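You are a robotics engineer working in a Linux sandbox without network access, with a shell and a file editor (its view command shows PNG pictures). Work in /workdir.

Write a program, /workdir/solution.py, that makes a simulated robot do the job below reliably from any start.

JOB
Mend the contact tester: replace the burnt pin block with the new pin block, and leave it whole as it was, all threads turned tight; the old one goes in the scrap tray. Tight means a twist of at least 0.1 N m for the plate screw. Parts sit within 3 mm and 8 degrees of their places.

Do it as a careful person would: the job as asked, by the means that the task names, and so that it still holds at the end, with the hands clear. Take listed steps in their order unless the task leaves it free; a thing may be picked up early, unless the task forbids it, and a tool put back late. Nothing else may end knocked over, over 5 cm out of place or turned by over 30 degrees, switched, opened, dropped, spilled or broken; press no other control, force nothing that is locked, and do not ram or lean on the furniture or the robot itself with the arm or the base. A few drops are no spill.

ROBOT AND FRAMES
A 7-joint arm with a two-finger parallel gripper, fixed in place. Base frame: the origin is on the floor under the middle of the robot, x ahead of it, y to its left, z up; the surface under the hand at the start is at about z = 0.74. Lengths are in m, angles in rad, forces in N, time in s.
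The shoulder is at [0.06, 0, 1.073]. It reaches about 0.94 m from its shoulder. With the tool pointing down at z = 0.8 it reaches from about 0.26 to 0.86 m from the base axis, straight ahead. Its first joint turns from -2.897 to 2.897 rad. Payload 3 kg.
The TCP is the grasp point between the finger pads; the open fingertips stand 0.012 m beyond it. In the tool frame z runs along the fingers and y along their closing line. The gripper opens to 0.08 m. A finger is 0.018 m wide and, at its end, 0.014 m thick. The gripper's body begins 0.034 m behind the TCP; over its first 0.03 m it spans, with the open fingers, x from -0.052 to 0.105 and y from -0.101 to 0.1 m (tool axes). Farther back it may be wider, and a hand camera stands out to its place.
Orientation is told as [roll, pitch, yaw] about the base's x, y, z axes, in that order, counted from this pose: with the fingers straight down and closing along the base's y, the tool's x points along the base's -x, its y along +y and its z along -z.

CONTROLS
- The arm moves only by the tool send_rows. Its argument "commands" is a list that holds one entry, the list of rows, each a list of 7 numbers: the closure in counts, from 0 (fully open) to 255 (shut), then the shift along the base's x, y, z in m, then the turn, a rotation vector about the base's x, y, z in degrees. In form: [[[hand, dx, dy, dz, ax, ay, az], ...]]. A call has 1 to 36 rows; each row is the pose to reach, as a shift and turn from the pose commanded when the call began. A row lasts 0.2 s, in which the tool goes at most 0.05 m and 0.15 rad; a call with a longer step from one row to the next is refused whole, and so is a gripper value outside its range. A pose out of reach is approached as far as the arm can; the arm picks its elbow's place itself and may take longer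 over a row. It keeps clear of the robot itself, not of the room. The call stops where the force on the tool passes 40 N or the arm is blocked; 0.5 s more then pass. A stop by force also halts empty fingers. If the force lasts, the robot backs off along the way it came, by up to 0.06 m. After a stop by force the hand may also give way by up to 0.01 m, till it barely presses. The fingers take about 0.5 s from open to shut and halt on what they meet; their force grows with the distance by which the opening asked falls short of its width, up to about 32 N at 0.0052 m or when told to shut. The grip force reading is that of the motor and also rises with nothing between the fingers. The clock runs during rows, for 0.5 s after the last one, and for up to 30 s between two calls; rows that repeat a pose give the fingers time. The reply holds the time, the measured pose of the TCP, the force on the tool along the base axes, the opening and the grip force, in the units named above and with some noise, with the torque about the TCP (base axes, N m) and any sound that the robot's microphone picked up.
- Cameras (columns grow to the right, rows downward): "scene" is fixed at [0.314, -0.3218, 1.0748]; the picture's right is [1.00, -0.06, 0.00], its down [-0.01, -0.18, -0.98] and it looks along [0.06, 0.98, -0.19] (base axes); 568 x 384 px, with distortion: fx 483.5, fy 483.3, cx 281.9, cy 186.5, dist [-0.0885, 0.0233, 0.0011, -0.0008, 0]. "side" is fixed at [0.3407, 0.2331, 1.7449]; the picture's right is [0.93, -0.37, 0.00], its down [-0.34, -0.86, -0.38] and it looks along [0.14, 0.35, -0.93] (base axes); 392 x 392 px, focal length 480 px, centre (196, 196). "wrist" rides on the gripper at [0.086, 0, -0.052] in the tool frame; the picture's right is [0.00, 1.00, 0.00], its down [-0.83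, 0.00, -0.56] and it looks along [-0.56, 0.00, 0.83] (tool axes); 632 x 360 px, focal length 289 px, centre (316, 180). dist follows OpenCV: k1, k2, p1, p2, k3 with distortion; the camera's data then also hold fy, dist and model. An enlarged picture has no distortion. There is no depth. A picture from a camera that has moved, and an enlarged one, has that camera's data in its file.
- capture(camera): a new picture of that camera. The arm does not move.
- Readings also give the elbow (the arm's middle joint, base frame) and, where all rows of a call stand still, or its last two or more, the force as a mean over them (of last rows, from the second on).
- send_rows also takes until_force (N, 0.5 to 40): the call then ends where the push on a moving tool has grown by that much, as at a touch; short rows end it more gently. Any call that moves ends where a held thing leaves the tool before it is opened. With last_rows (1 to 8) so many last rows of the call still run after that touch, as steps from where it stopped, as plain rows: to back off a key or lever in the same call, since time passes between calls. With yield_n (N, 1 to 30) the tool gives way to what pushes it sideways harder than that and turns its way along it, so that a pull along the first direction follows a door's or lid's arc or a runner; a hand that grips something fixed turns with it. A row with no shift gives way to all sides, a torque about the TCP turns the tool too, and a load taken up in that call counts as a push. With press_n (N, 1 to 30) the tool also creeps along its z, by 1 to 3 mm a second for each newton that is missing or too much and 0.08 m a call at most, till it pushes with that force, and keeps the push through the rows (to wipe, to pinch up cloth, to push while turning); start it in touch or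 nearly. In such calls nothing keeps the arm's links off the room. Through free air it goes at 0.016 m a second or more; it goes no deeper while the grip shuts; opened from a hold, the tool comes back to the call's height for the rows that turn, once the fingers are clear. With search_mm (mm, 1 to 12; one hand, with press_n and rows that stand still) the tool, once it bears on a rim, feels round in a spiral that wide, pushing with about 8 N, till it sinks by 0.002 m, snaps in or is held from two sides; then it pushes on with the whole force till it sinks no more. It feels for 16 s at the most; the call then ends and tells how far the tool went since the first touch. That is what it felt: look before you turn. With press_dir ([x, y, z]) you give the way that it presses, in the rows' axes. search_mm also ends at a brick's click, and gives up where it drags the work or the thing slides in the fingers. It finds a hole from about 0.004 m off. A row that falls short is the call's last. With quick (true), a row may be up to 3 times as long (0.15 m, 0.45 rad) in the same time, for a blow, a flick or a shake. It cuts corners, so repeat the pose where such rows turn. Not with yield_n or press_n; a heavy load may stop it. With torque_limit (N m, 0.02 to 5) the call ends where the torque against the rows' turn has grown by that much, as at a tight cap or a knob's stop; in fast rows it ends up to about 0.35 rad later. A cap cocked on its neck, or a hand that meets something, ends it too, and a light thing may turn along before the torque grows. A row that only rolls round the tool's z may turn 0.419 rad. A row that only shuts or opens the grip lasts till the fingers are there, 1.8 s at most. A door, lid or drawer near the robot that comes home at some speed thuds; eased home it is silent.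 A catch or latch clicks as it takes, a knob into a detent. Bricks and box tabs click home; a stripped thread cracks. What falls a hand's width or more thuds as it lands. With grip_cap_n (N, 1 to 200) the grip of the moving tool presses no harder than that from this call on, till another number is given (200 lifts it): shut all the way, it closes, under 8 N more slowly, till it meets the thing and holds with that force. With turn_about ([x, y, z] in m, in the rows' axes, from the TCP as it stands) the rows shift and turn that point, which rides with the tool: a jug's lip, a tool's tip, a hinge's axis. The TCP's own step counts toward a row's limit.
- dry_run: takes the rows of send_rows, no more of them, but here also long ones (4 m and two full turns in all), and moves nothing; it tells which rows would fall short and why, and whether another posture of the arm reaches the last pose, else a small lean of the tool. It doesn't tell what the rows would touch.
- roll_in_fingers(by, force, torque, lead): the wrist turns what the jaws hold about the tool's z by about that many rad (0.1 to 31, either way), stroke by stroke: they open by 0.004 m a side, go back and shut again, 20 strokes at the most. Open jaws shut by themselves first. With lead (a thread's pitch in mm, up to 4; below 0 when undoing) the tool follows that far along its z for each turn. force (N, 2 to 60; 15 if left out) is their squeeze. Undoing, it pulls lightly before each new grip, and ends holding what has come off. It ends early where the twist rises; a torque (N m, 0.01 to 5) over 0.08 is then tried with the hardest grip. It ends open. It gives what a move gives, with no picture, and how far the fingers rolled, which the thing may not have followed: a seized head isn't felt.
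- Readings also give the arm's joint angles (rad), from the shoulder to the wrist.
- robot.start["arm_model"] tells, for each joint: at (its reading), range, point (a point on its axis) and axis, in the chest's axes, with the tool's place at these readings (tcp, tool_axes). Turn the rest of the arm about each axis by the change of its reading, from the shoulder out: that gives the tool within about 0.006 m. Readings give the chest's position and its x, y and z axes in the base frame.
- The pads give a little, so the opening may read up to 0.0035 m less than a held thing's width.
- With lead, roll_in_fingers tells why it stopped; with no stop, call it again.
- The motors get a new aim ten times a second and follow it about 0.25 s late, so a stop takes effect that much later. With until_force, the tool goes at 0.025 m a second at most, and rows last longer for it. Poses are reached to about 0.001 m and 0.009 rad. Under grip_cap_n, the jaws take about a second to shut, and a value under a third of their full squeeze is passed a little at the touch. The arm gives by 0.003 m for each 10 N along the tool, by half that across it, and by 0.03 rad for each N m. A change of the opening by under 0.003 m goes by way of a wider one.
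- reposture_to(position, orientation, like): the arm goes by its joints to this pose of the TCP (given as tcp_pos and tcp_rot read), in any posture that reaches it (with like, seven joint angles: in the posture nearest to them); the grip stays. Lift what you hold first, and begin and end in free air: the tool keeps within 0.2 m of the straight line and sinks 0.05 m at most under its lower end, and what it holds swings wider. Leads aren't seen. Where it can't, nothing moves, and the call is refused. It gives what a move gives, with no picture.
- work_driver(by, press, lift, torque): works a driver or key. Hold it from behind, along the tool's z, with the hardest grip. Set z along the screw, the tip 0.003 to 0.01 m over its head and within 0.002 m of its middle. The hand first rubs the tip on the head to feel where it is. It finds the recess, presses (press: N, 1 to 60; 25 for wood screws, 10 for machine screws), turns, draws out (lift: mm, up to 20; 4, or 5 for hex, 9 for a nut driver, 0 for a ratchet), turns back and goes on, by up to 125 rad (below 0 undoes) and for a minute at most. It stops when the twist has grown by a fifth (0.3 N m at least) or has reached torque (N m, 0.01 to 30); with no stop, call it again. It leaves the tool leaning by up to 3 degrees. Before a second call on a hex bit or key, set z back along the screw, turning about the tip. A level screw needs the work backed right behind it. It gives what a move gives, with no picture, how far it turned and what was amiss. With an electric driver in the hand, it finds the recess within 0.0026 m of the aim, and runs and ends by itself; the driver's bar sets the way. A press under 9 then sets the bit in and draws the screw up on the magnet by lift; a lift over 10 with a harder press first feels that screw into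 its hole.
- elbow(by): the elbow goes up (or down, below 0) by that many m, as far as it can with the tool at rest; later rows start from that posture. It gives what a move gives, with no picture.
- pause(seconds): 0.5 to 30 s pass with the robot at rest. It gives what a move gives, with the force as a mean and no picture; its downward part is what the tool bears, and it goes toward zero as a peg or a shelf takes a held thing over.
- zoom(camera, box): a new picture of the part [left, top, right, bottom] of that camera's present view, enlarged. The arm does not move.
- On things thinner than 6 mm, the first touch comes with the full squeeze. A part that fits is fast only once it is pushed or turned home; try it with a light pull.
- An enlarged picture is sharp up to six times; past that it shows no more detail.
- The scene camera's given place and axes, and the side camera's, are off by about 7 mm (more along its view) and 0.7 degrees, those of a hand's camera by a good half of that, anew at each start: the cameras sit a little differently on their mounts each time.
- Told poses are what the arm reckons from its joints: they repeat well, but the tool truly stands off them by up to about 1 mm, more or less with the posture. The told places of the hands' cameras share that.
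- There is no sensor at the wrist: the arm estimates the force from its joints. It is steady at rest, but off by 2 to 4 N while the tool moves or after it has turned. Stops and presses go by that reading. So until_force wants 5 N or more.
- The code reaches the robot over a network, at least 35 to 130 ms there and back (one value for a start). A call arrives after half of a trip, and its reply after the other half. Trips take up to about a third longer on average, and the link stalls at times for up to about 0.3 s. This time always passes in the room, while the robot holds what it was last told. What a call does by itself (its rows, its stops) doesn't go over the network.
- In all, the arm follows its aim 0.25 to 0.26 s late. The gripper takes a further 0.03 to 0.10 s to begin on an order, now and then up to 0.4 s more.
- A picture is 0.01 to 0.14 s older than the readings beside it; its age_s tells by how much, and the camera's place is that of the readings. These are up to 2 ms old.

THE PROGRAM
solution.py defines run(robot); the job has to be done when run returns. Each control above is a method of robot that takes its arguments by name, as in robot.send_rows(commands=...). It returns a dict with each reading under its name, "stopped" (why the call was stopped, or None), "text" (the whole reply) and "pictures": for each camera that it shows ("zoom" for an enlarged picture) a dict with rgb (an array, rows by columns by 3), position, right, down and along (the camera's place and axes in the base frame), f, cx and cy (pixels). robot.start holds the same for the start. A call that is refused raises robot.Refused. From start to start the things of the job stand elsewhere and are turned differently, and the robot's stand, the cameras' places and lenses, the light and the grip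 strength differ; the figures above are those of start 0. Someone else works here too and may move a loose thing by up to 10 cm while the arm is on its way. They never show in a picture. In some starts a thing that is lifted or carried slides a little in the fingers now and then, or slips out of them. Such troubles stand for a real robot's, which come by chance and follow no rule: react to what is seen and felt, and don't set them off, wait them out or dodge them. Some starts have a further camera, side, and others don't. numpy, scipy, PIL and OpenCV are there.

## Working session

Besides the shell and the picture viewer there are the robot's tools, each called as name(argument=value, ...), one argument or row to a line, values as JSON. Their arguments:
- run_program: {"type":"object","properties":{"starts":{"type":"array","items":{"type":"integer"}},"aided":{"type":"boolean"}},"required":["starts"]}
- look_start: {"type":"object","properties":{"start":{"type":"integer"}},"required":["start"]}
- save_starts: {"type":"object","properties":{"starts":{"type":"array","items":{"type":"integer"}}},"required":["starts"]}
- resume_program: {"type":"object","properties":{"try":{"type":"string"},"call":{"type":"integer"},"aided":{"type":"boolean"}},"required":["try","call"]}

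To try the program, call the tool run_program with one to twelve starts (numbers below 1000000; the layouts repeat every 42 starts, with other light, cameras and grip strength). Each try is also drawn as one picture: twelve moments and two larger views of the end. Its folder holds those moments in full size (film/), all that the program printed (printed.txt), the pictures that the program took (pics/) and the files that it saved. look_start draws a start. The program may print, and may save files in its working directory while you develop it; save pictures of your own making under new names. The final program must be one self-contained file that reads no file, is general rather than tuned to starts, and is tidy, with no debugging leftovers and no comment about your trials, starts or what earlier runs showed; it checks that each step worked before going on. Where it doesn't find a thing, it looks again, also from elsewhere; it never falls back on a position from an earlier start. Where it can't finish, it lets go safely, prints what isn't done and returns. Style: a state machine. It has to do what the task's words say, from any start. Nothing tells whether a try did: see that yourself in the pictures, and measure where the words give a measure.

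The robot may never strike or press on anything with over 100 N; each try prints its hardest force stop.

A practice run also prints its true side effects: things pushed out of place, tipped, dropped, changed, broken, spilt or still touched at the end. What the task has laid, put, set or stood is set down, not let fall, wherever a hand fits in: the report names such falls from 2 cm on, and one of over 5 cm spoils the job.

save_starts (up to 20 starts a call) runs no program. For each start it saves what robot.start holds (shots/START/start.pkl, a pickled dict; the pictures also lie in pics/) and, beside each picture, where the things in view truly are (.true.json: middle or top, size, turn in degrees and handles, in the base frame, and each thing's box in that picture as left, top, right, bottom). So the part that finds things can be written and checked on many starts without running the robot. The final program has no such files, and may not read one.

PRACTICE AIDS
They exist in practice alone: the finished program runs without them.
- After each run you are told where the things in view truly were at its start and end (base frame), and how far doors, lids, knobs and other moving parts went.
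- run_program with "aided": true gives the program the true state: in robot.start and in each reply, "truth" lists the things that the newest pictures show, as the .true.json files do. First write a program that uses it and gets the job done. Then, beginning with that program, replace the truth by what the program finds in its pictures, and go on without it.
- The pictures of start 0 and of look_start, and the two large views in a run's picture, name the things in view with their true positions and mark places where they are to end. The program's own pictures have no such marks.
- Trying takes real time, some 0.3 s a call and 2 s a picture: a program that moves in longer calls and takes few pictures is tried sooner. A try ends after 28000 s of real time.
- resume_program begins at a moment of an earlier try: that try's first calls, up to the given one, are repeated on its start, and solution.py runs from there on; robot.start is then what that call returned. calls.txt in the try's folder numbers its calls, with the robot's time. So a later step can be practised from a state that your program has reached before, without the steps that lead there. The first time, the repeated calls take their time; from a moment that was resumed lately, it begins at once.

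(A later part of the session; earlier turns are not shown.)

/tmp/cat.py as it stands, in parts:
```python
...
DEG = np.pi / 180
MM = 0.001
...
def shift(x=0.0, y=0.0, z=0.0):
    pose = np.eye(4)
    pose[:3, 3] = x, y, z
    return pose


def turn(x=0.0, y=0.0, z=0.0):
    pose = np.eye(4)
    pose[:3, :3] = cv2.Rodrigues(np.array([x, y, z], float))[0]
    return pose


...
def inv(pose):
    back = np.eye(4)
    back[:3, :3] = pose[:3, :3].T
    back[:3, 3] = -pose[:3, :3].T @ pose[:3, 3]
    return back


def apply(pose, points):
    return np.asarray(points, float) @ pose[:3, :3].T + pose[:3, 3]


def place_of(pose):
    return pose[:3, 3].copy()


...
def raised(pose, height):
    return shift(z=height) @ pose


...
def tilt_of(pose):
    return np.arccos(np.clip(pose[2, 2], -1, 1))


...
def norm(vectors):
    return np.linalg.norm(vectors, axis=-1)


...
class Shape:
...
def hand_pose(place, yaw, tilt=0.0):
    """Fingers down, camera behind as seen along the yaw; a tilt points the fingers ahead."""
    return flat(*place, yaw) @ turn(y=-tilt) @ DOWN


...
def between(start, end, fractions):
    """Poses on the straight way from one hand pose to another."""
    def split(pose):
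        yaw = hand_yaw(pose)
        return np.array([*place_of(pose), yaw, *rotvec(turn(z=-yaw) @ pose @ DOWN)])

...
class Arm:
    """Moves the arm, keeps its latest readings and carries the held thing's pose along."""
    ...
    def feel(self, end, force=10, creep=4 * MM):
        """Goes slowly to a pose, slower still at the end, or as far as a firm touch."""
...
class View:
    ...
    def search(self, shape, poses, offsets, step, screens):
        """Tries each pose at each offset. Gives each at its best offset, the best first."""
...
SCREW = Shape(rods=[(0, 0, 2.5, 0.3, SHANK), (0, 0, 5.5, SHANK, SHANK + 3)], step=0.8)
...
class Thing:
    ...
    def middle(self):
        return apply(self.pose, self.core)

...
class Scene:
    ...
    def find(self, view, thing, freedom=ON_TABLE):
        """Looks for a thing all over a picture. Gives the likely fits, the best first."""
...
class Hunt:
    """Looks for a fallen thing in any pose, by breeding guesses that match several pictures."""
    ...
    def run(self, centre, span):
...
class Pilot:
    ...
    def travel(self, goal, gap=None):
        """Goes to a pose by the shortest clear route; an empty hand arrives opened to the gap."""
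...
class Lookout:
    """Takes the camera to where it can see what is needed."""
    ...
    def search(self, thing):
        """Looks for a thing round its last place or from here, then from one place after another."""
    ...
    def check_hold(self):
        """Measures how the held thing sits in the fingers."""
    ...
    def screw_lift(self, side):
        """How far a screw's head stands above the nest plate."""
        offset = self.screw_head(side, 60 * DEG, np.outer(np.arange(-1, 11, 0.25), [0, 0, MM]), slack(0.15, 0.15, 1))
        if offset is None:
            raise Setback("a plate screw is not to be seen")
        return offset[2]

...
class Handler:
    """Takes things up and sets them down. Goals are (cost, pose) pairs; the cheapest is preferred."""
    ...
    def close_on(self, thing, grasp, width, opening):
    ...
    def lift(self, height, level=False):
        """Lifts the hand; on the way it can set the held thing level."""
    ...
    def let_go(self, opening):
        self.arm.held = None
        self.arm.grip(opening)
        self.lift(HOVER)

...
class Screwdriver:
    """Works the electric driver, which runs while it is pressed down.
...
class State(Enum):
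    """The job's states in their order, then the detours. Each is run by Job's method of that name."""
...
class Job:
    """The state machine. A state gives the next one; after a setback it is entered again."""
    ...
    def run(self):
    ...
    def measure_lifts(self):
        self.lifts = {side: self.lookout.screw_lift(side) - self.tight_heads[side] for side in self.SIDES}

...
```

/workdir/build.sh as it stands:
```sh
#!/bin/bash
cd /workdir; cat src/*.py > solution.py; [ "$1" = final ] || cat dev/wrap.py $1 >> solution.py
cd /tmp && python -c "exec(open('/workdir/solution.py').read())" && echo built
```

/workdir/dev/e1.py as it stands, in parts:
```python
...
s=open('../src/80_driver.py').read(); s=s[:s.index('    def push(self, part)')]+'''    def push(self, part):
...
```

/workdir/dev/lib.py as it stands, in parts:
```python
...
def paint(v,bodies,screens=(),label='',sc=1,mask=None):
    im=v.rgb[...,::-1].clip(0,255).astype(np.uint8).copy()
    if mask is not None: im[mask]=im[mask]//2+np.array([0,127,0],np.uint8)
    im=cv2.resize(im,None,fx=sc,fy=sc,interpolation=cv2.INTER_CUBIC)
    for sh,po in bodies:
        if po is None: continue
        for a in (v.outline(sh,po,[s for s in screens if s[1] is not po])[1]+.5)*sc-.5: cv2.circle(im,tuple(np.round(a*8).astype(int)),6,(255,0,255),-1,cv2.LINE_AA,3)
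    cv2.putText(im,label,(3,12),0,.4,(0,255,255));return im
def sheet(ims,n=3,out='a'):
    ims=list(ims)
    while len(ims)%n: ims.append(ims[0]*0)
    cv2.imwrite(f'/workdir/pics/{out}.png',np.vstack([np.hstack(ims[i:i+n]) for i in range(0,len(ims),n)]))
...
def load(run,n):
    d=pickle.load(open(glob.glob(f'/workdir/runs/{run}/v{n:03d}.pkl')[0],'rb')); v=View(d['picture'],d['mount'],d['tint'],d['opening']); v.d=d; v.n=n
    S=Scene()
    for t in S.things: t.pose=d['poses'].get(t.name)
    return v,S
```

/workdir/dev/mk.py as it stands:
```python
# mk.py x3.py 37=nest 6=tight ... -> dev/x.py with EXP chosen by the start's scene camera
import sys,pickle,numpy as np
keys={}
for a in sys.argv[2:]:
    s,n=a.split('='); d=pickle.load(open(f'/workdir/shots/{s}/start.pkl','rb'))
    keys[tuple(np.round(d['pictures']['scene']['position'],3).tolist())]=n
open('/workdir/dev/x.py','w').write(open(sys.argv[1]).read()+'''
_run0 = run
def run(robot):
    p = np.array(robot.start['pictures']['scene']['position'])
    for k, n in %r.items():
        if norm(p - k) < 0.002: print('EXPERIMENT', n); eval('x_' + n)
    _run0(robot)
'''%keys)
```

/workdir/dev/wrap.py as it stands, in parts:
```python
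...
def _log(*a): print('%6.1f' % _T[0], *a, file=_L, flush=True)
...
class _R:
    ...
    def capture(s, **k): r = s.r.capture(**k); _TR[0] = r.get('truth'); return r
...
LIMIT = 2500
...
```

View /workdir/pics/a.png

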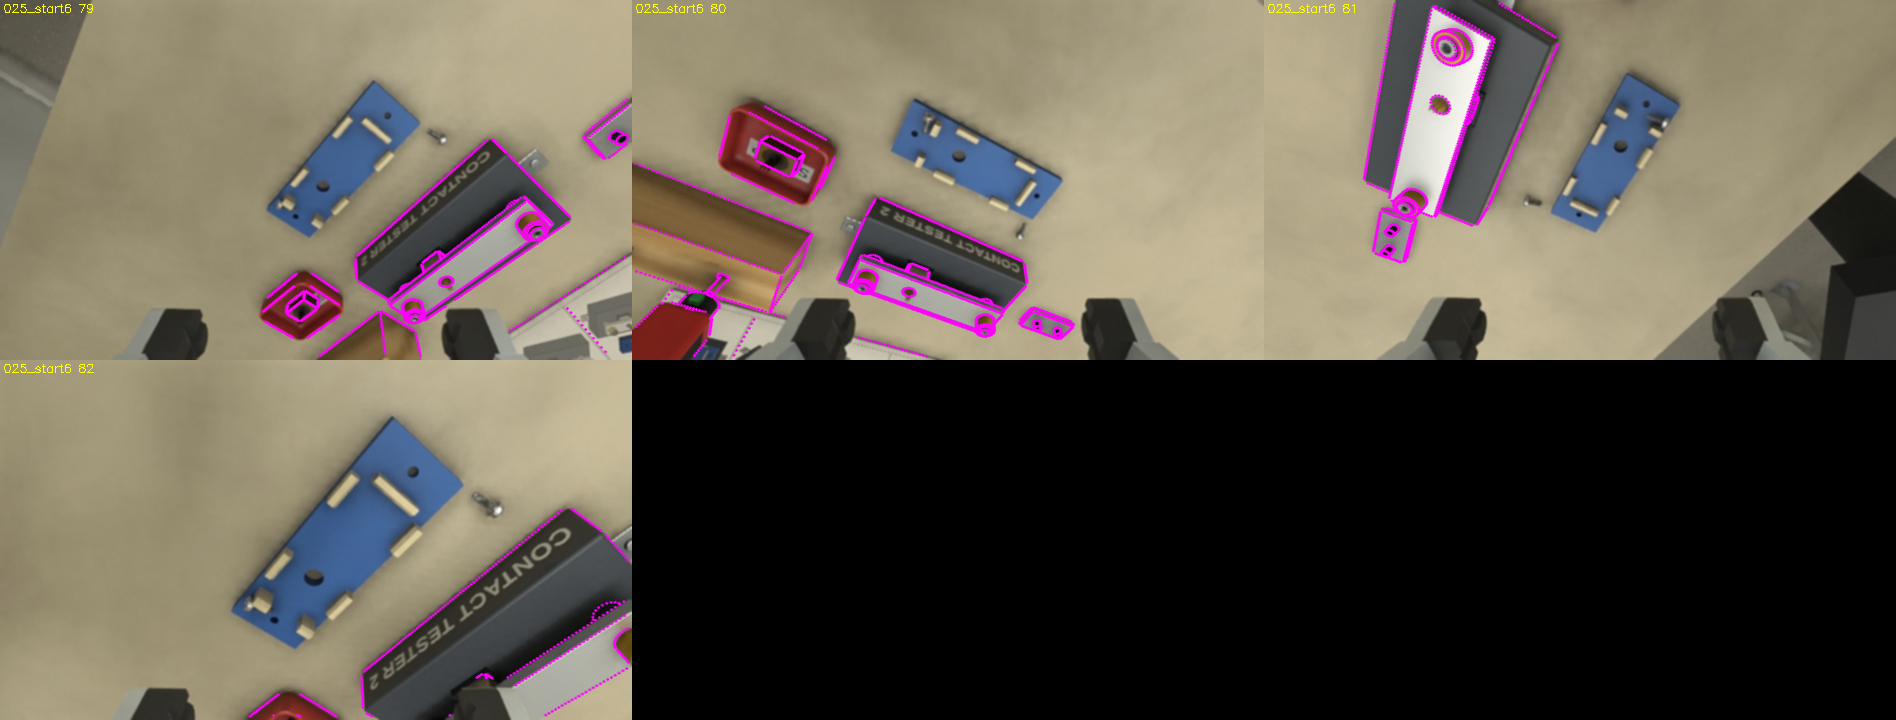

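```bash
cd /workdir/dev && cat > t36.py <<'E'
from lib import *
_,S=load('025_start6',85)
def P(p):
    q=inv(S.base.pose)@p; return '%s ax%s'%(apply(q,S.screw.core)/MM,q[:3,2])
ims=[]
for n in (79,80,81,82,83,84):
    v,_=load('025_start6',n); t=time.time(); F=S.find(v,S.screw); print(n,'%.1fs'%(time.time()-t),[('%.2f'%f.support,P(f.pose)) for f in F])
    if n>81: ims.append(paint(v,[(SCREW,f.pose) for f in F[:1]]))
vs=[load('025_start6',n)[0] for n in (82,83,84)]
print([(apply(inv(S.base.pose),t['centre'])/MM,t['tilt']) for t in vs[0].d['truth'] if t['name']=='plate screw'])
for side in (1,-1):
    c=apply(S.nest.pose,(side*.072,0,0.01)); t=time.time(); f=Hunt(S,vs,S.screw).run(c,.06); print(side,'%.1fs'%(time.time()-t),f.support,f.pose is not None and P(f.pose))
    ims+=[paint(v,[(SCREW,f.pose)]) for v in vs]
sheet(ims)
E
python t36.py
```

```text
79 1.3s [('0.40', '[-67.35 -97.92   3.85] ax[-0.19  0.96  0.19]'), ('0.30', '[-104.53  -22.66    3.85] ax[-0.23  0.96  0.19]')]
80 1.4s [('0.43', '[-66.5  -98.4    3.85] ax[-0.16  0.97  0.19]')]
81 1.8s [('0.45', '[-65.2  -96.87   3.85] ax[-0.17  0.97  0.19]')]
82 1.1s [('0.38', '[-67.37 -97.59   3.85] ax[-0.13  0.97  0.19]')]
83 1.2s [('0.37', '[-67.66 -97.85   3.85] ax[-0.17  0.97  0.19]'), ('0.34', '[145.81  77.96   3.85] ax[-0.16  0.97  0.19]')]
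84 1.0s [('0.52', '[-63.58 -97.44   3.85] ax[-0.22  0.96  0.19]'), ('0.42', '[-76.27 -67.68   3.85] ax[0.05 0.98 0.19]')]
[(array([-66.47, -97.18,   3.57]), 79), (array([  86.88, -164.55,   13.57]), 79)]
1 4.6s 0.5262973086241743 [  85.83 -164.53   13.52] ax[ 0.11 -0.97  0.23]
-1 4.1s 0.4257632784063774 [-67.14 -95.82   0.45] ax[-0.11  0.99  0.12]
```

View /workdir/pics/a.png

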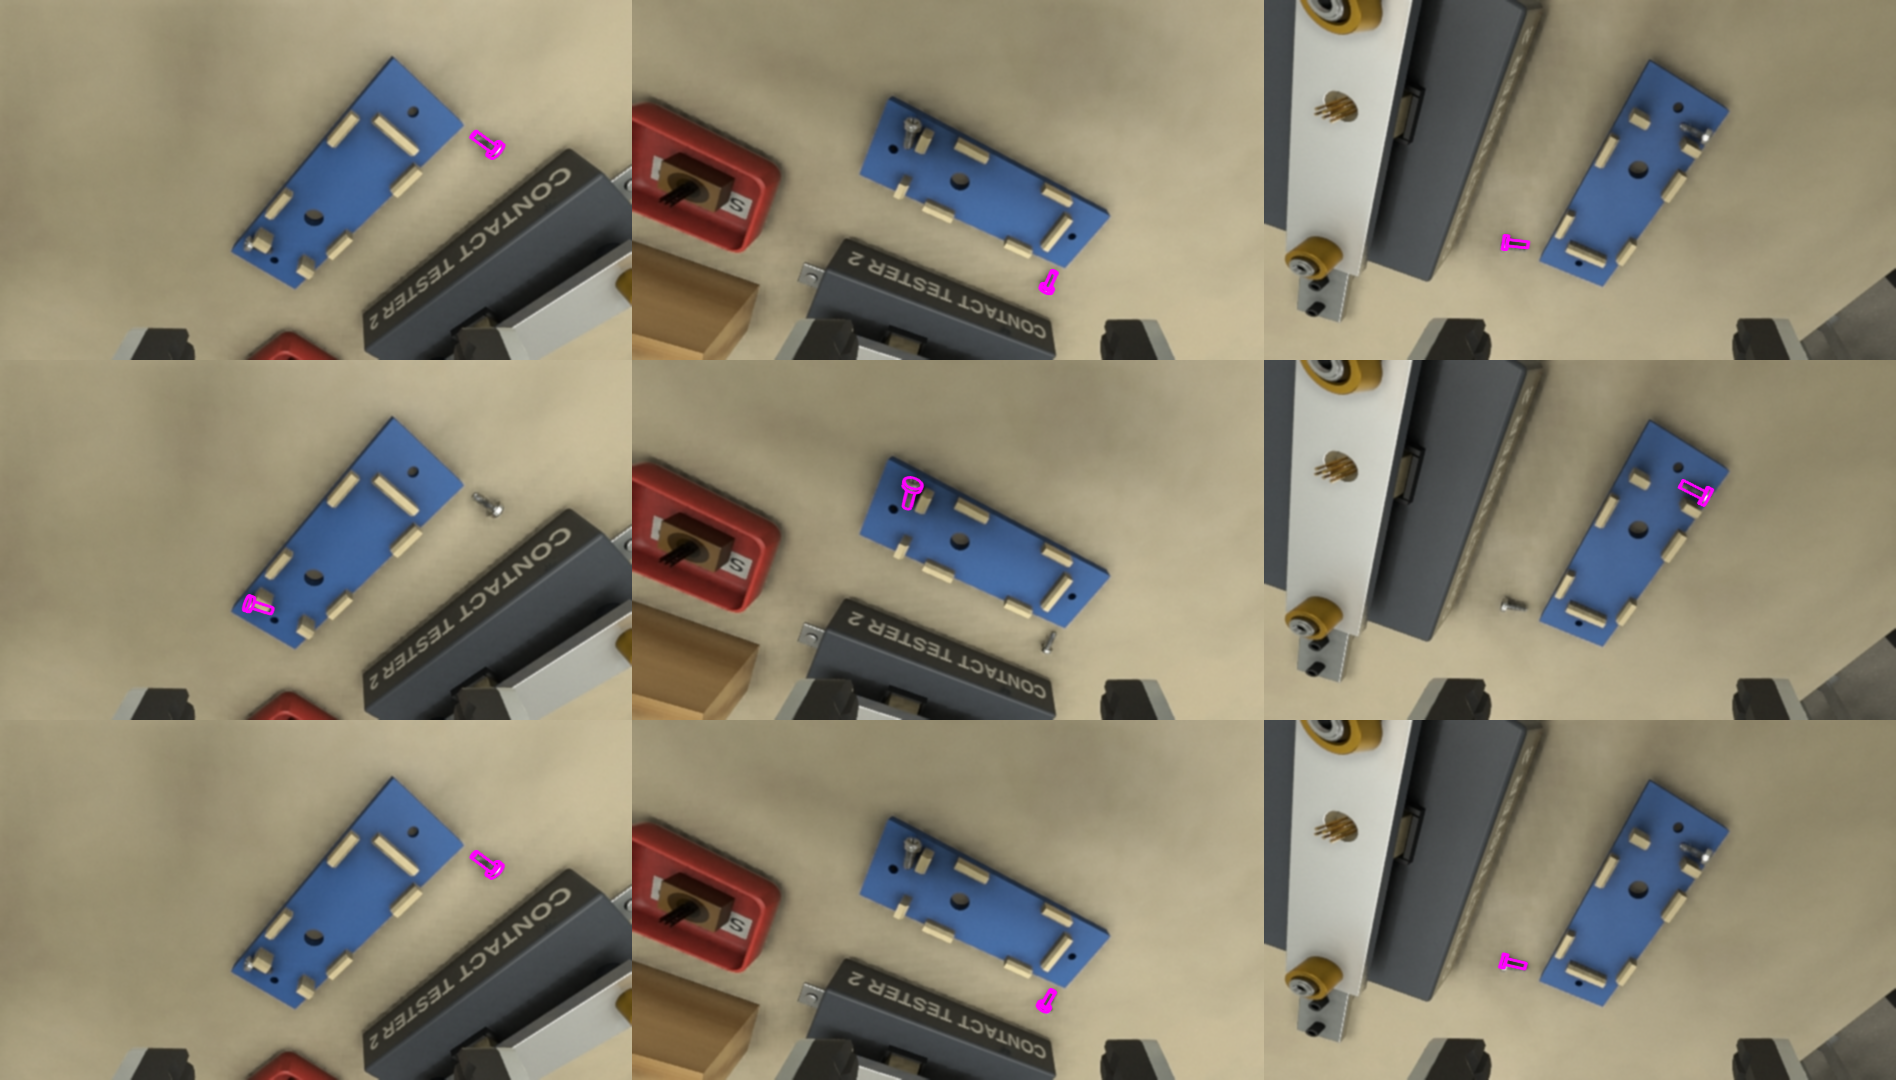

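```bash
cd /workdir/dev && cat > x6.py <<'E'

def _scr(j, tag):
    o = []
    for t in _TR[0] or []:
        if t['name'] == 'plate screw': o.append('%s t%s y%s' % (apply(inv(j.scene.base.pose), t['centre']) / MM, t['tilt'], t['yaw']))
    _log('TRUE', tag, *sorted(o))
_od = Screwdriver.drive
def _drive(s, start):
    r = _od(s, start); _J[0].robot.capture(camera='scene'); _scr(_J[0], (s.arm.stopped or 'free')[11:28]); return r
Screwdriver.drive = _drive
_oh = Lookout.screw_head
def _head(s, *a): r = _oh(s, *a); _scr(_J[0], 'head'); return r
Lookout.screw_head = _head
def _short():
    old = Job.set_to_drive
    def f(j):
        j.to_remove, j.to_fit = [j.scene.nest], [j.scene.nest]; return old(j)
    Job.set_to_drive = f
    Job.scrap_burnt_block = lambda j: State.PUT_TOGETHER
    Job.is_scrapped = lambda j: True
    Job.inspect = lambda j: j.measure_lifts() or State.DONE
def x_lean(x, y):
    _short(); old, n = Handler.sink, []
    def sink(s, hand, depth):
        if depth and not n:
            n.append(1); off = shift(*s.scene.base.pose[:3, :3] @ [x * MM, y * MM, 0])
            s.arm.follow([off @ raised(hand, 13 * MM), off @ raised(hand, 6 * MM), raised(hand, 6 * MM)], .01)
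        return old(s, hand, depth)
    Handler.sink = sink
def x_drop(name, share, skip=0, short=True):
    if short: _short()
    old, done = Arm.follow, []
    def follow(s, w, speed):
        if s.held and name in s.held.name and norm(place_of(w[-1]) - place_of(s.pose)) > .05:
            done.append(1)
            if len(done) == skip + 1:
                old(s, [*w[:-1], between(([s.pose] + w)[-2], w[-1], [share])[0]] if share else [s.pose], speed)
                s.robot.send_rows(commands=[[[int(255 * (1 - (s.opening + .004) / .08)), 0, 0, 0, 0, 0, 0]] * 2]); _log('DROPPED')
        return old(s, w, speed)
    Arm.follow = follow
E
python mk.py x6.py 8='lean(3,0)' 5='lean(0,3)' 17='lean(-2,-2)' 21='lean(0,-2.5)' 18='drop("nest",0,1)' 20='drop("nest",0,1)' && cd .. && ./build.sh dev/x.py
```

```text
built
```

run_program(
  starts=[6,8,5,17,21,18,20,37],
  aided=true,
)

```text
start 6: the program ran to its end; ended at 933 s after 433 calls; force stops 0; side effects: none; picture: runs/027_start6/film.png
truly, at the start (base frame, m): new pin block middle [0.406, 0.649, 0.758], turned 167.0 degrees; keeper plate middle [0.549, 0.613, 0.8], turned -45.0 degrees; brass spacer middle [0.499, 0.664, 0.811], turned -45.0 degrees; nest plate middle [0.549, 0.613, 0.831], turned -45.0 degrees; plate screw middle [0.499, 0.664, 0.822], turned -45.0 degrees; burnt pin block middle [0.566, 0.596, 0.798], turned -45.0 degrees; scrap tray top [0.648, 0.429, 0.744], turned -49.0 degrees
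truly, at the end (base frame, m): new pin block middle [0.566, 0.597, 0.798], turned -46.0 degrees; keeper plate middle [0.55, 0.613, 0.8], turned -45.0 degrees; brass spacer middle [0.499, 0.664, 0.811], turned -46.0 degrees; nest plate middle [0.55, 0.614, 0.83], turned -45.0 degrees; plate screw middle [0.499, 0.664, 0.822], turned 156.0 degrees; plate screw middle [0.6, 0.562, 0.822], turned 120.0 degrees; burnt pin block middle [0.649, 0.43, 0.762], turned -139.0 degrees; scrap tray top [0.648, 0.429, 0.744], turned -49.0 degrees; electric cross screwdriver middle [0.743, 0.517, 0.899], turned -44.0 degrees; way bar (green end pushed in: it drives in; red: o middle [0.739, 0.514, 0.848], slid to 0.005 (shut -0.005, open 0.005); scrap tray middle [0.648, 0.429, 0.752], turned -49.0 degrees; electric cross screwdriver shaft middle [0.742, 0.519, 0.795], turned to 2598.0 degrees (shut 0.0, open 360.0); cross screwdriver middle [0.803, 0.458, 0.841], turned -45.0 degrees; screw stand middle [0.433, 0.772, 0.749], turned -45.0 degrees
truly, parts that move: way bar (green end pushed in: it drives in; red: o slides from -5 (shut) to 5 (open) mm: 5 at the start, -5 to 5 on the way, 5 at the end; electric cross screwdriver shaft turns from 0 (shut) to 360 (open) degrees: 0 at the start, -0.1 to 8901.8 on the way, 2598 at the end
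Trying to fit the new pin block, the keeper plate, the spacers and the nest plate: the first spacer is no longer in the fingers.
The contact tester is mended.
sim 932 real 519 cpu 47 pics 98

start 8: the program ran to its end; ended at 473 s after 247 calls; force stops 1, the hardest at 40 N; side effects: none; picture: runs/027_start8/film.png
truly, at the start (base frame, m): new pin block middle [0.421, 0.548, 0.758], turned -162.0 degrees; keeper plate middle [0.514, 0.578, 0.8], turned -45.0 degrees; brass spacer middle [0.463, 0.629, 0.811], turned -45.0 degrees; nest plate middle [0.514, 0.578, 0.831], turned -45.0 degrees; plate screw middle [0.463, 0.629, 0.822], turned -45.0 degrees; plate screw middle [0.565, 0.527, 0.822], turned -45.0 degrees; burnt pin block middle [0.531, 0.561, 0.798], turned -45.0 degrees; scrap tray top [0.613, 0.394, 0.744], turned -49.0 degrees; electric cross screwdriver middle [0.706, 0.483, 0.899], turned -45.0 degrees
truly, at the end (base frame, m): new pin block middle [0.421, 0.548, 0.758], turned -162.0 degrees; keeper plate middle [0.514, 0.578, 0.8], turned -45.0 degrees; brass spacer middle [0.463, 0.629, 0.811], turned -45.0 degrees; nest plate middle [0.515, 0.578, 0.83], turned -45.0 degrees; plate screw middle [0.463, 0.629, 0.822], turned 179.0 degrees; plate screw middle [0.565, 0.527, 0.822], turned 0.0 degrees; burnt pin block middle [0.531, 0.561, 0.798], turned -45.0 degrees; scrap tray top [0.613, 0.394, 0.744], turned -49.0 degrees; screw stand middle [0.397, 0.737, 0.749], turned -45.0 degrees; electric cross screwdriver middle [0.708, 0.483, 0.899], turned -37.0 degrees; way bar (green end pushed in: it drives in; red: o middle [0.704, 0.479, 0.848], slid to 0.005 (shut -0.005, open 0.005); scrap tray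 middle [0.613, 0.394, 0.752], turned -49.0 degrees; leaflet middle [0.645, 0.873, 0.873], turned -43.0 degrees; cross screwdriver middle [0.768, 0.423, 0.841], turned -45.0 degrees
truly, parts that move: way bar (green end pushed in: it drives in; red: o slides from -5 (shut) to 5 (open) mm: 5 at the start, -5 to 5 on the way, 5 at the end; electric cross screwdriver shaft turns from 0 (shut) to 360 (open) degrees: 0 at the start, 0 to 8853.4 on the way, 1732.5 at the end
EXPERIMENT lean(3,0)
The contact tester is mended.
sim 473 real 323 cpu 26 pics 54

start 5: the program ran to its end; ended at 488 s after 248 calls; force stops 1, the hardest at 40 N; side effects: none; picture: runs/027_start5/film.png
truly, at the start (base frame, m): new pin block middle [0.675, 0.515, 0.758], turned 125.0 degrees; keeper plate middle [0.549, 0.472, 0.8], turned -45.0 degrees; brass spacer middle [0.499, 0.523, 0.811], turned -45.0 degrees; nest plate middle [0.549, 0.472, 0.831], turned -45.0 degrees; plate screw middle [0.499, 0.523, 0.822], turned -45.0 degrees; burnt pin block middle [0.566, 0.455, 0.798], turned -45.0 degrees; scrap tray top [0.648, 0.288, 0.744], turned -49.0 degrees; screw stand middle [0.433, 0.631, 0.749], turned -45.0 degrees
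truly, at the end (base frame, m): new pin block middle [0.675, 0.515, 0.758], turned 125.0 degrees; keeper plate middle [0.549, 0.472, 0.8], turned -45.0 degrees; brass spacer middle [0.499, 0.523, 0.811], turned -45.0 degrees; nest plate middle [0.549, 0.472, 0.83], turned -45.0 degrees; plate screw middle [0.499, 0.523, 0.822], turned -87.0 degrees; burnt pin block middle [0.566, 0.455, 0.798], turned -45.0 degrees; scrap tray top [0.648, 0.288, 0.744], turned -49.0 degrees; screw stand middle [0.433, 0.631, 0.749], turned -45.0 degrees; electric cross screwdriver middle [0.745, 0.378, 0.899], turned -45.0 degrees; way bar (green end pushed in: it drives in; red: o middle [0.74, 0.374, 0.849], slid to 0.005 (shut -0.005, open 0.005); electric cross screwdriver shaft middle [0.743, 0.378, 0.795], turned to -871.1 degrees (shut 0.0, open 360.0); scrap tray middle [0.648, 0.288, 0.752], turned -49.0 degrees; leaflet middle [0.768, 0.687, 0.873], turned -41.0 degrees; cross screwdriver middle [0.803, 0.317, 0.841], turned -45.0 degrees
truly, parts that move: way bar (green end pushed in: it drives in; red: o slides from -5 (shut) to 5 (open) mm: 5 at the start, -5 to 5 on the way, 5 at the end; electric cross screwdriver shaft turns from 0 (shut) to 360 (open) degrees: 0 at the start, -871.2 to 7756.3 on the way, -871.1 at the end
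EXPERIMENT lean(0,3)
The contact tester is mended.
sim 488 real 328 cpu 25 pics 54

start 17: the program ran to its end; ended at 455 s after 232 calls; force stops 2, the hardest at 40 N; side effects: none; picture: runs/027_start17/film.png
truly, at the start (base frame, m): new pin block middle [0.374, 0.468, 0.758], turned -58.0 degrees; keeper plate middle [0.443, 0.578, 0.8], turned -45.0 degrees; brass spacer middle [0.392, 0.629, 0.811], turned -45.0 degrees; nest plate middle [0.443, 0.578, 0.831], turned -45.0 degrees; burnt pin block middle [0.46, 0.561, 0.798], turned -45.0 degrees; scrap tray top [0.542, 0.394, 0.744], turned -49.0 degrees
truly, at the end (base frame, m): new pin block middle [0.374, 0.468, 0.758], turned -58.0 degrees; keeper plate middle [0.443, 0.578, 0.8], turned -45.0 degrees; brass spacer middle [0.392, 0.629, 0.811], turned -45.0 degrees; nest plate middle [0.444, 0.578, 0.83], turned -45.0 degrees; plate screw middle [0.392, 0.629, 0.822], turned 58.0 degrees; plate screw middle [0.494, 0.527, 0.822], turned 54.0 degrees; burnt pin block middle [0.46, 0.561, 0.798], turned -45.0 degrees; scrap tray top [0.542, 0.394, 0.744], turned -49.0 degrees; screw stand middle [0.327, 0.737, 0.749], turned -45.0 degrees; electric cross screwdriver middle [0.635, 0.483, 0.899], turned -45.0 degrees; way bar (green end pushed in: it drives in; red: o middle [0.632, 0.48, 0.848], slid to 0.005 (shut -0.005, open 0.005); scrap tray middle [0.542, 0.394, 0.752], turned -49.0 degrees; cross screwdriver middle [0.697, 0.423, 0.841], turned -45.0 degrees; leaflet middle [0.728, 0.752, 0.873], turned -46.0 degrees
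truly, parts that move: way bar (green end pushed in: it drives in; red: o slides from -5 (shut) to 5 (open) mm: 5 at the start, -5 to 5 on the way, 5 at the end; electric cross screwdriver shaft turns from 0 (shut) to 360 (open) degrees: 0 at the start, -0.1 to 7977.4 on the way, 969.6 at the end
EXPERIMENT lean(-2,-2)
The contact tester is mended.
sim 455 real 324 cpu 29 pics 53

start 21: the program ran to its end; ended at 539 s after 270 calls; force stops 0; side effects: none; picture: runs/027_start21/film.png
truly, at the start (base frame, m): new pin block middle [0.443, 0.587, 0.758], turned 155.0 degrees; keeper plate middle [0.514, 0.649, 0.8], turned -45.0 degrees; brass spacer middle [0.463, 0.7, 0.811], turned -45.0 degrees; nest plate middle [0.514, 0.649, 0.831], turned -45.0 degrees; plate screw middle [0.463, 0.7, 0.822], turned -45.0 degrees; plate screw middle [0.565, 0.598, 0.822], turned -45.0 degrees; burnt pin block middle [0.53, 0.632, 0.798], turned -45.0 degrees; scrap tray top [0.613, 0.465, 0.744], turned -49.0 degrees
truly, at the end (base frame, m): new pin block middle [0.443, 0.587, 0.758], turned 155.0 degrees; keeper plate middle [0.514, 0.649, 0.8], turned -45.0 degrees; brass spacer middle [0.463, 0.7, 0.811], turned -45.0 degrees; nest plate middle [0.515, 0.648, 0.83], turned -45.0 degrees; plate screw middle [0.463, 0.7, 0.822], turned -19.0 degrees; plate screw middle [0.565, 0.598, 0.822], turned 152.0 degrees; burnt pin block middle [0.53, 0.632, 0.798], turned -45.0 degrees; scrap tray top [0.613, 0.465, 0.744], turned -49.0 degrees; screw stand middle [0.397, 0.808, 0.749], turned -45.0 degrees; electric cross screwdriver middle [0.706, 0.556, 0.899], turned -45.0 degrees; way bar (green end pushed in: it drives in; red: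 o middle [0.702, 0.552, 0.849], slid to 0.005 (shut -0.005, open 0.005); electric cross screwdriver shaft middle [0.706, 0.555, 0.795], turned to 3231.4 degrees (shut 0.0, open 360.0); scrap tray middle [0.613, 0.465, 0.752], turned -49.0 degrees; leaflet middle [0.733, 0.816, 0.873], turned -48.0 degrees; cross screwdriver middle [0.768, 0.494, 0.841], turned -45.0 degrees
truly, parts that move: way bar (green end pushed in: it drives in; red: o slides from -5 (shut) to 5 (open) mm: 5 at the start, -5 to 5 on the way, 5 at the end; electric cross screwdriver shaft turns from 0 (shut) to 360 (open) degrees: 0 at the start, 0 to 9183.6 on the way, 3231.4 at the end
EXPERIMENT lean(0,-2.5)
The contact tester is mended.
sim 539 real 358 cpu 34 pics 58

start 18: the program ran to its end; ended at 546 s after 284 calls; force stops 0; side effects: none; picture: runs/027_start18/film.png
truly, at the start (base frame, m): new pin block middle [0.564, 0.65, 0.758], turned -91.0 degrees; keeper plate middle [0.514, 0.578, 0.8], turned -45.0 degrees; brass spacer middle [0.463, 0.629, 0.811], turned -45.0 degrees; nest plate middle [0.514, 0.578, 0.831], turned -45.0 degrees; plate screw middle [0.463, 0.629, 0.822], turned -45.0 degrees; plate screw middle [0.565, 0.527, 0.822], turned -45.0 degrees; burnt pin block middle [0.53, 0.561, 0.798], turned -45.0 degrees; scrap tray top [0.613, 0.394, 0.744], turned -49.0 degrees; scrap tray middle [0.613, 0.394, 0.752], turned -49.0 degrees; electric cross screwdriver middle [0.706, 0.484, 0.899], turned -45.0 degrees; way bar (green end pushed in: it drives in; red: o middle [0.703, 0.48, 0.848], slid to 0.005 (shut -0.005, open 0.005); cross screwdriver middle [0.768, 0.423, 0.841], turned -45.0 degrees
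truly, at the end (base frame, m): new pin block middle [0.564, 0.65, 0.758], turned -91.0 degrees; keeper plate middle [0.514, 0.578, 0.8], turned -45.0 degrees; brass spacer middle [0.463, 0.629, 0.811], turned -45.0 degrees; nest plate middle [0.514, 0.577, 0.83], turned -45.0 degrees; plate screw middle [0.463, 0.629, 0.822], turned -3.0 degrees; plate screw middle [0.565, 0.527, 0.822], turned -98.0 degrees; burnt pin block middle [0.53, 0.561, 0.798], turned -45.0 degrees; scrap tray top [0.613, 0.394, 0.744], turned -49.0 degrees; screw stand middle [0.397, 0.737, 0.749], turned -45.0 degrees; electric cross screwdriver middle [0.71, 0.484, 0.899], turned -36.0 degrees; way bar (green end pushed in: it drives in; red: o middle [0.705, 0.48, 0.849], slid to 0.005 (shut -0.005, open 0.005); electric cross screwdriver shaft middle [0.707, 0.484, 0.795], turned to 4507.7 degrees (shut 0.0, open 360.0); scrap tray middle [0.613, 0.394, 0.752], turned -49.0 degrees; leaflet middle [0.765, 0.712, 0.873], turned -49.0 degrees; cross screwdriver middle [0.768, 0.423, 0.841], turned -45.0 degrees
truly, parts that move: way bar (green end pushed in: it drives in; red: o slides from -5 (shut) to 5 (open) mm: 5 at the start, -5 to 5 on the way, 5 at the end; electric cross screwdriver shaft turns from 0 (shut) to 360 (open) degrees: 0 at the start, 0 to 11071.3 on the way, 4507.7 at the end
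EXPERIMENT drop("nest",0,1)
Trying to undo the plate screws: the screw did not come up.
Trying to fit the new pin block, the keeper plate, the spacers and the nest plate: the nest plate is no longer in the fingers.
The contact tester is mended.
sim 546 real 364 cpu 36 pics 62

start 20: the program ran to its end; ended at 527 s after 264 calls; force stops 1, the hardest at 40 N; side effects: none; picture: runs/027_start20/film.png
truly, at the start (base frame, m): new pin block middle [0.413, 0.577, 0.758], turned -138.0 degrees; keeper plate middle [0.479, 0.613, 0.8], turned -45.0 degrees; brass spacer middle [0.428, 0.664, 0.811], turned -45.0 degrees; nest plate middle [0.479, 0.613, 0.831], turned -45.0 degrees; plate screw middle [0.428, 0.664, 0.822], turned -45.0 degrees; burnt pin block middle [0.495, 0.596, 0.798], turned -45.0 degrees; scrap tray top [0.578, 0.429, 0.744], turned -49.0 degrees
truly, at the end (base frame, m): new pin block middle [0.413, 0.577, 0.758], turned -138.0 degrees; keeper plate middle [0.479, 0.613, 0.8], turned -45.0 degrees; brass spacer middle [0.428, 0.664, 0.811], turned -45.0 degrees; nest plate middle [0.478, 0.613, 0.83], turned -45.0 degrees; plate screw middle [0.428, 0.664, 0.822], turned -74.0 degrees; plate screw middle [0.53, 0.562, 0.822], turned -138.0 degrees; burnt pin block middle [0.495, 0.596, 0.798], turned -45.0 degrees; scrap tray top [0.578, 0.429, 0.744], turned -49.0 degrees; screw stand middle [0.362, 0.772, 0.749], turned -45.0 degrees; electric cross screwdriver middle [0.674, 0.519, 0.899], turned -37.0 degrees; way bar (green end pushed in: it drives in; red: o middle [0.67, 0.515, 0.849], slid to 0.005 (shut -0.005, open 0.005); leaflet middle [0.651, 0.813, 0.873], turned -47.0 degrees; electric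 cross screwdriver shaft middle [0.672, 0.519, 0.795], turned to 1110.1 degrees (shut 0.0, open 360.0); scrap tray middle [0.578, 0.429, 0.752], turned -49.0 degrees; cross screwdriver middle [0.732, 0.458, 0.841], turned -45.0 degrees
truly, parts that move: way bar (green end pushed in: it drives in; red: o slides from -5 (shut) to 5 (open) mm: 5 at the start, -5 to 5 on the way, 5 at the end; electric cross screwdriver shaft turns from 0 (shut) to 360 (open) degrees: 0 at the start, 0 to 8494.6 on the way, 1110.1 at the end
EXPERIMENT drop("nest",0,1)
Trying to fit the new pin block, the keeper plate, the spacers and the nest plate: the nest plate is no longer in the fingers.
The contact tester is mended.
sim 527 real 345 cpu 38 pics 61

start 37: the program ran to its end; ended at 733 s after 358 calls; force stops 1, the hardest at 40 N; side effects: none; picture: runs/027_start37/film.png
truly, at the start (base frame, m): new pin block middle [0.346, 0.375, 0.758], turned -100.0 degrees; keeper plate middle [0.514, 0.436, 0.8], turned -45.0 degrees; brass spacer middle [0.463, 0.487, 0.811], turned -45.0 degrees; nest plate middle [0.514, 0.436, 0.831], turned -45.0 degrees; plate screw middle [0.463, 0.487, 0.822], turned -45.0 degrees; plate screw middle [0.565, 0.385, 0.822], turned -45.0 degrees; burnt pin block middle [0.531, 0.42, 0.798], turned -45.0 degrees; scrap tray top [0.613, 0.252, 0.744], turned -49.0 degrees; electric cross screwdriver middle [0.706, 0.342, 0.899], turned -45.0 degrees; scrap tray middle [0.613, 0.252, 0.752], turned -49.0 degrees; way bar (green end pushed in: it drives in; red: o middle [0.703, 0.339, 0.848], slid to 0.005 (shut -0.005, open 0.005); electric cross screwdriver shaft middle [0.707, 0.342, 0.795], turned to 0.0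 degrees (shut 0.0, open 360.0); cross screwdriver middle [0.768, 0.282, 0.841], turned -45.0 degrees; leaflet middle [0.586, 0.611, 0.873], turned -48.0 degrees
truly, at the end (base frame, m): new pin block middle [0.531, 0.42, 0.798], turned -45.0 degrees; keeper plate middle [0.514, 0.436, 0.8], turned -45.0 degrees; brass spacer middle [0.463, 0.488, 0.811], turned -45.0 degrees; nest plate middle [0.514, 0.436, 0.83], turned -45.0 degrees; plate screw middle [0.463, 0.487, 0.822], turned -90.0 degrees; plate screw middle [0.565, 0.385, 0.822], turned 121.0 degrees; burnt pin block middle [0.614, 0.254, 0.762], turned -139.0 degrees; scrap tray top [0.613, 0.252, 0.744], turned -49.0 degrees; electric cross screwdriver middle [0.706, 0.341, 0.899], turned -50.0 degrees; way bar (green end pushed in: it drives in; red: o middle [0.702, 0.338, 0.848], slid to 0.005 (shut -0.005, open 0.005); scrap tray middle [0.613, 0.252, 0.752], turned -49.0 degrees; leaflet middle [0.586, 0.611, 0.873], turned -48.0 degrees; electric cross screwdriver shaft middle [0.707, 0.342, 0.795], turned to 1104.0 degrees (shut 0.0, open 360.0); cross screwdriver middle [0.768, 0.282, 0.841], turned -45.0 degrees; screw stand middle [0.397, 0.595, 0.749], turned -45.0 degrees
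truly, parts that move: way bar (green end pushed in: it drives in; red: o slides from -5 (shut) to 5 (open) mm: 5 at the start, -5 to 5 on the way, 5 at the end; electric cross screwdriver shaft turns from 0 (shut) to 360 (open) degrees: 0 at the start, 0 to 7864.8 on the way, 1104 at the end
The contact tester is mended.
sim 733 real 443 cpu 38 pics 82
```

```bash
cd /workdir; for s in 6 8 5 17 21 18 20 37; do echo == $s; sed -n '/STATE CHECK_SCREWS/,/STATE TIGHTEN/p' runs/027_start$s/log.txt | grep -E "TRUE|STATE|SCREW_HEAD|SETBACK|FIT.*head" | sed -E 's/ +/ /g; s/cpu.*//; s/^ *[0-9.]+ //; s/FIT [0-9]+ screw head ([0-9.]+).*/\1/; s/ y[-0-9.]+//g' | awk '/^TRUE/{if($0==p)next;p=$0} {printf "%s | ", $0} /STATE/{print ""}'; done; ./L 027_18 'TIP_H|HOLD|SETBACK|TRUE' | head -30 | cut -c1-140
```

```text
== 6
PUT_TOGETHER => STATE CHECK_SCREWS  | 
0.81 | SCREW_HEAD [0.1 0.6 6. ]  | TRUE head [-70.5 0.5 87.5] t0 [73. -0.5 87.5] t0 | 0.81 | SCREW_HEAD [-0.2 0.6 6. ]  | 0.76 | SCREW_HEAD [-0. 0. 6.2]  | 0.65 | SCREW_HEAD [0.1 0. 6.5]  | CHECK_SCREWS => STATE TIGHTEN_SCREWS  | 
== 8
PUT_TOGETHER => STATE CHECK_SCREWS  | 
0.66 | SCREW_HEAD [0.2 0.2 6. ]  | TRUE head [-73.2 0.2 87.8] t0 [71.1 0.2 87.8] t0 | 0.75 | SCREW_HEAD [0.1 0.2 6. ]  | 0.60 | SCREW_HEAD [ 0.1 -0. 6.1]  | 0.66 | SCREW_HEAD [ 0.1 -0. 5.9]  | CHECK_SCREWS => STATE TIGHTEN_SCREWS  | 
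== 5
PUT_TOGETHER => STATE CHECK_SCREWS  | 
0.72 | SCREW_HEAD [0.7 0.3 6. ]  | TRUE head [-72.4 0.4 88.6] t0 [71.1 -0.6 88.6] t0 | 0.84 | SCREW_HEAD [0.8 0.2 6. ]  | 0.70 | SCREW_HEAD [ 0.2 -0. 7.3]  | 0.58 | SCREW_HEAD [ 0.3 -0. 7. ]  | CHECK_SCREWS => STATE TIGHTEN_SCREWS  | 
== 17
PUT_TOGETHER => STATE CHECK_SCREWS  | 
0.72 | SCREW_HEAD [0. 0.5 6. ]  | TRUE head [-73.1 -1. 90. ] t23 [71.2 0.5 87. ] t0 | 0.57 | SCREW_HEAD [-4. -2.1 6. ]  | CHECK_SCREWS => STATE RIGHT_SCREWS  | 
RIGHT_SCREWS => STATE CHECK_SCREWS  | 
0.74 | SCREW_HEAD [0.1 0.6 6. ]  | TRUE head [-73.1 0.4 87. ] t0 [71.2 0.5 87. ] t0 | 0.71 | SCREW_HEAD [-0.2 0.4 6. ]  | 0.78 | SCREW_HEAD [-0. 0. 5.9]  | 0.76 | SCREW_HEAD [-0.1 0. 6.1]  | CHECK_SCREWS => STATE TIGHTEN_SCREWS  | 
== 21
PUT_TOGETHER => STATE CHECK_SCREWS  | 
0.79 | SCREW_HEAD [ 0.2 -0.1 6. ]  | TRUE head [-73.8 -1. 88.6] t0 [70.5 -0.9 88.6] t0 | 0.81 | SCREW_HEAD [-0. 1.2 6. ]  | 0.70 | SCREW_HEAD [ 0.2 -0. 6.4]  | 0.72 | SCREW_HEAD [ 0.2 -0. 6.3]  | CHECK_SCREWS => STATE TIGHTEN_SCREWS  | 
== 18
PUT_TOGETHER => STATE CHECK_SCREWS  | 
0.76 | SCREW_HEAD [0.3 0.4 6. ]  | TRUE head [-72. -0.8 88. ] t0 [72.2 -1.1 88. ] t0 | 0.80 | SCREW_HEAD [0.3 0. 6. ]  | 0.73 | SCREW_HEAD [0.1 0. 6.4]  | 0.65 | SCREW_HEAD [0.1 0. 6.7]  | CHECK_SCREWS => STATE TIGHTEN_SCREWS  | 
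== 20
PUT_TOGETHER => STATE CHECK_SCREWS  | 
0.81 | SCREW_HEAD [ 0.5 -0. 6. ]  | TRUE head [-73.4 -0.7 87.7] t0 [70.8 -0.8 87.7] t0 | 0.87 | SCREW_HEAD [ 0.7 -0.1 6. ]  | 0.41 | SCREW_HEAD [ 0.1 -0. 6.2]  | 0.81 | SCREW_HEAD [ 0.2 -0. 6.4]  | CHECK_SCREWS => STATE TIGHTEN_SCREWS  | 
== 37
PUT_TOGETHER => STATE CHECK_SCREWS  | 
0.69 | SCREW_HEAD [0.2 0.3 6. ]  | TRUE head [-71.3 0.6 88.1] t0 [72.9 0.5 88.1] t0 | 0.82 | SCREW_HEAD [0.4 0.3 6. ]  | 0.51 | SCREW_HEAD [ 0.3 -0. 5.5]  | 0.54 | SCREW_HEAD [-0.2 0. 6.2]  | CHECK_SCREWS => STATE TIGHTEN_SCREWS  | 
 30.9 TRUE head [-72. -0.8 82. ] t0 y-45.0 [72.2 -1.1 82. ] t0 y-45.0
 32.8 TRUE head [-72. -0.8 82. ] t0 y-45.0 [72.2 -1.1 82. ] t0 y-45.0
 97.8 HOLD electric driver [ 1. -0.4 -1. ] [-0.1 -0.6 -0.1] origin [-1.1 -0.1 -0.5]
 105.9 TIP_HEIGHT ('0.65', '[71.8 1.4 90. ] y105.0 l[0.3 0.1]', -0.07)
 107.5 TIP_HEIGHT ('0.15', '[71.8 1.7 89.5] y104.9 l[0.4 0. ]', -0.12)
 109.0 TIP_HEIGHT ('3.05', '[72. 1.6 92.4] y104.9 l[0.4 0. ]', -0.11)
 110.6 TIP_HEIGHT ('5.65', '[71.9 1.5 95. ] y104.9 l[0.3 0.1]', -0.07)
 112.1 TIP_HEIGHT ('5.45', '[71.7 1.3 94.8] y104.9 l[0.2 0. ]', -0.09)
 113.7 TIP_HEIGHT ('5.45', '[71.8 1.4 94.8] y104.9 l[0.3 0.1]', -0.13)
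 124.5 HOLD electric driver [ 0.2 -0.1 0. ] [-0.1 -0.2 -0. ] origin [-0.3 0.1 0.2]
 132.8 TIP_HEIGHT ('2.53', '[-71.5 -0.8 91.9] y120.2 l[-0.2 -0.2]', -0.23)
 134.3 TIP_HEIGHT ('2.53', '[-71.7 -0.8 91.9] y120.3 l[-0.1 -0.3]', -0.15)
 135.9 TIP_HEIGHT ('2.53', '[-71.8 -1.4 91.9] y120.4 l[-0.2 -0.1]', -0.08)
 144.2 SETBACK the screw did not come up
 145.4 HOLD electric driver [-0.1 -0. -0.1] [-0. 0.1 -0. ] origin [ 0.3 0. -0.2]
 152.3 TIP_HEIGHT ('-0.07', '[-72.6 1.6 89.3] y120.4 l[0.5 0. ]', -0.14)
 153.8 TIP_HEIGHT ('1.94', '[-72.4 1.9 91.3] y120.3 l[ 0.4 -0. ]', -0.25)
 155.4 TIP_HEIGHT ('5.13', '[-72.6 1.6 94.5] y120.2 l[0.3 0.1]', -0.22)
 156.9 TIP_HEIGHT ('5.44', '[-72.1 1.6 94.8] y120.2 l[0.3 0.1]', -0.23)
 158.5 TIP_HEIGHT ('5.44', '[-72.1 1.6 94.8] y120.2 l[0.4 0. ]', -0.08)
 172.7 HOLD electric driver [0.1 0. 0.1] [-0. -0.1 0. ] origin [-0.3 0.1 0.2]
 200.4 TRUE head [-72. -0.8 88. ] t0 y76.0 [72.2 -1.1 88. ] t0 y-26.0
 202.3 TRUE head [-72. -0.8 88. ] t0 y76.0
 283.9 HOLD nest plate [ 0.2 -0.4 -0.2] [-0. 0.2 -0.1] origin [ 0.2 -0.4 -0.3]
 318.1 SETBACK the nest plate is no longer in the fingers
 370.6 HOLD nest plate [-0.1 -0.5 -0. ] [-0.6 0. -0. ] origin [-0.1 -0.4 -0. ]
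 391.0 TRUE head [-72. -0.8 88. ] t0 y76.0 [72.2 -1.1 88. ] t0 y-23.0
 392.9 TRUE head [-72. -0.8 88. ] t0 y76.0 [72.2 -1.1 88. ] t0 y-23.0
 395.5 TRUE head [-72. -0.8 88. ] t0 y76.0 [72.2 -1.1 88. ] t0 y-23.0
 397.4 TRUE head [-72. -0.8 88. ] t0 y76.0 [72.2 -1.1 88. ] t0 y-23.0
```

```bash
cd /workdir; ls -d runs/02[0-7]_start* | wc -l; cat runs/02[0-7]_start*/printed.txt | grep Trying | sed 's/.*: //' | sort | uniq -c | sort -rn; grep -c "did not come up" runs/02[0-7]_start*/printed.txt | grep -v ':0'; python - <<'E'
import re,glob,numpy as np
# believed tip position when the bit is in the recess (end of undo), relative to the screw
o=[]
for f in sorted(glob.glob('/workdir/runs/02[3-7]_start*/log.txt')):
    last=None
    for l in open(f):
        m=re.search(r"TIP_HEIGHT \('([-\d.]+)', '\[(.*?)\] y([-\d.]+)",l)
        if m: last=(float(m[1]),np.array(m[2].split(),float),float(m[3]))
        if 'UNDO_SCREWS => ' in l and last:
            p=last[1]; d=np.array([p[0]-72*np.sign(p[0]),p[1]]); o.append(d); last=None
o=np.array(o); print(len(o),o.mean(0),o.std(0),np.percentile(np.hypot(*o.T),[50,80,95,100]))
print(np.corrcoef(o[0::2,0][:len(o)//2],o[1::2,0])[0,1],np.corrcoef(o[0::2,1][:len(o)//2],o[1::2,1])[0,1])
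E
```

```text
52
     19 there is no way to get at the new pin block.
      8 the new pin block is not to be seen.
      8 a plate screw is not to be seen.
      7 there is no way to take hold of the new pin block as it lies.
      6 the nest plate is no longer in the fingers.
      6 the first spacer is not to be seen.
      6 something holds the hand down.
      5 the screw did not come tight.
      5 the electric driver is not to be seen.
      4 the pictures of the tester do not agree.
      3 the second spacer is no longer in the fingers.
      3 the nest plate is not where it was set down.
      3 the keeper plate does not go down to its place.
      3 the held thing left the tool; the commanded pose is now the measured one).
      3 the first spacer is no longer in the fingers.
      2 there is no way to take hold of the nest plate as it lies.
      2 the keeper plate is no longer in the fingers.
      2 the arm was blocked (hand on something outside); the commanded pose is now the measured one).
      1 there is no way to take hold of the first spacer as it lies.
      1 the screw did not come up.
      1 the new pin block is no longer in the fingers.
      1 the keeper plate is not where it was set down.
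      1 the hand did not arrive (it fell short).
      1 the force on the tool passed its limit at 40 N (the readings are from after the stop); the commanded pose is now the measured one).
      1 the fingers did not close on the burnt pin block.
      1 the electric driver is not in its rack.
      1 the electric driver is no longer in the fingers.
runs/027_start18/printed.txt:1
84 [0.06190476 0.89761905] [0.41141589 0.56039446] [0.98741764 1.42124098 1.88765164 2.1023796 ]
0.3191622273710819 0.08117312787930098
```

```bash
cd /workdir/dev && cat >> x6.py <<'E'
def x_lose(side, u, v, z):
    _short()
    def ta(j):
        S, H, arm = j.scene, j.handler, j.arm; sc = S.screw
        sc.pose = S.base.pose @ shift(side * .072, 0, .078) @ turn(z=np.pi)
        g = hand_pose((0, 0, .0252), -np.pi / 2)
        H.close_on(sc, g, .011, .025); H.lift(.05); j.lookout.check_hold()
        goal = S.base.pose @ shift(u * MM, v * MM, z * MM) @ turn(z=np.pi) @ turn(x=.4) @ inv(arm.hold)
        j.pilot.travel(raised(goal, .03)); arm.feel(goal); H.let_go(.03); sc.pose = None
        return State.CHECK_SCREWS
    Job.take_apart = ta
    oc = Lookout.check_hold
    def ch(s): oc(s); _scr(_J[0], 'hold ' + str(apply(inv(s.scene.base.pose), s.arm.held.middle()) / MM) + ' t%.0f' % (tilt_of(s.arm.held.pose) / DEG))
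    Lookout.check_hold = ch
    global LIMIT; LIMIT = 1100
E
python mk.py x6.py 8='lose(1,0,-120,12)' 5='lose(-1,-150,-60,12)' 17='lose(1,0,0,98)' 21='lose(-1,60,-170,15)' && cd .. && ./build.sh dev/x.py
```

```text
built
```

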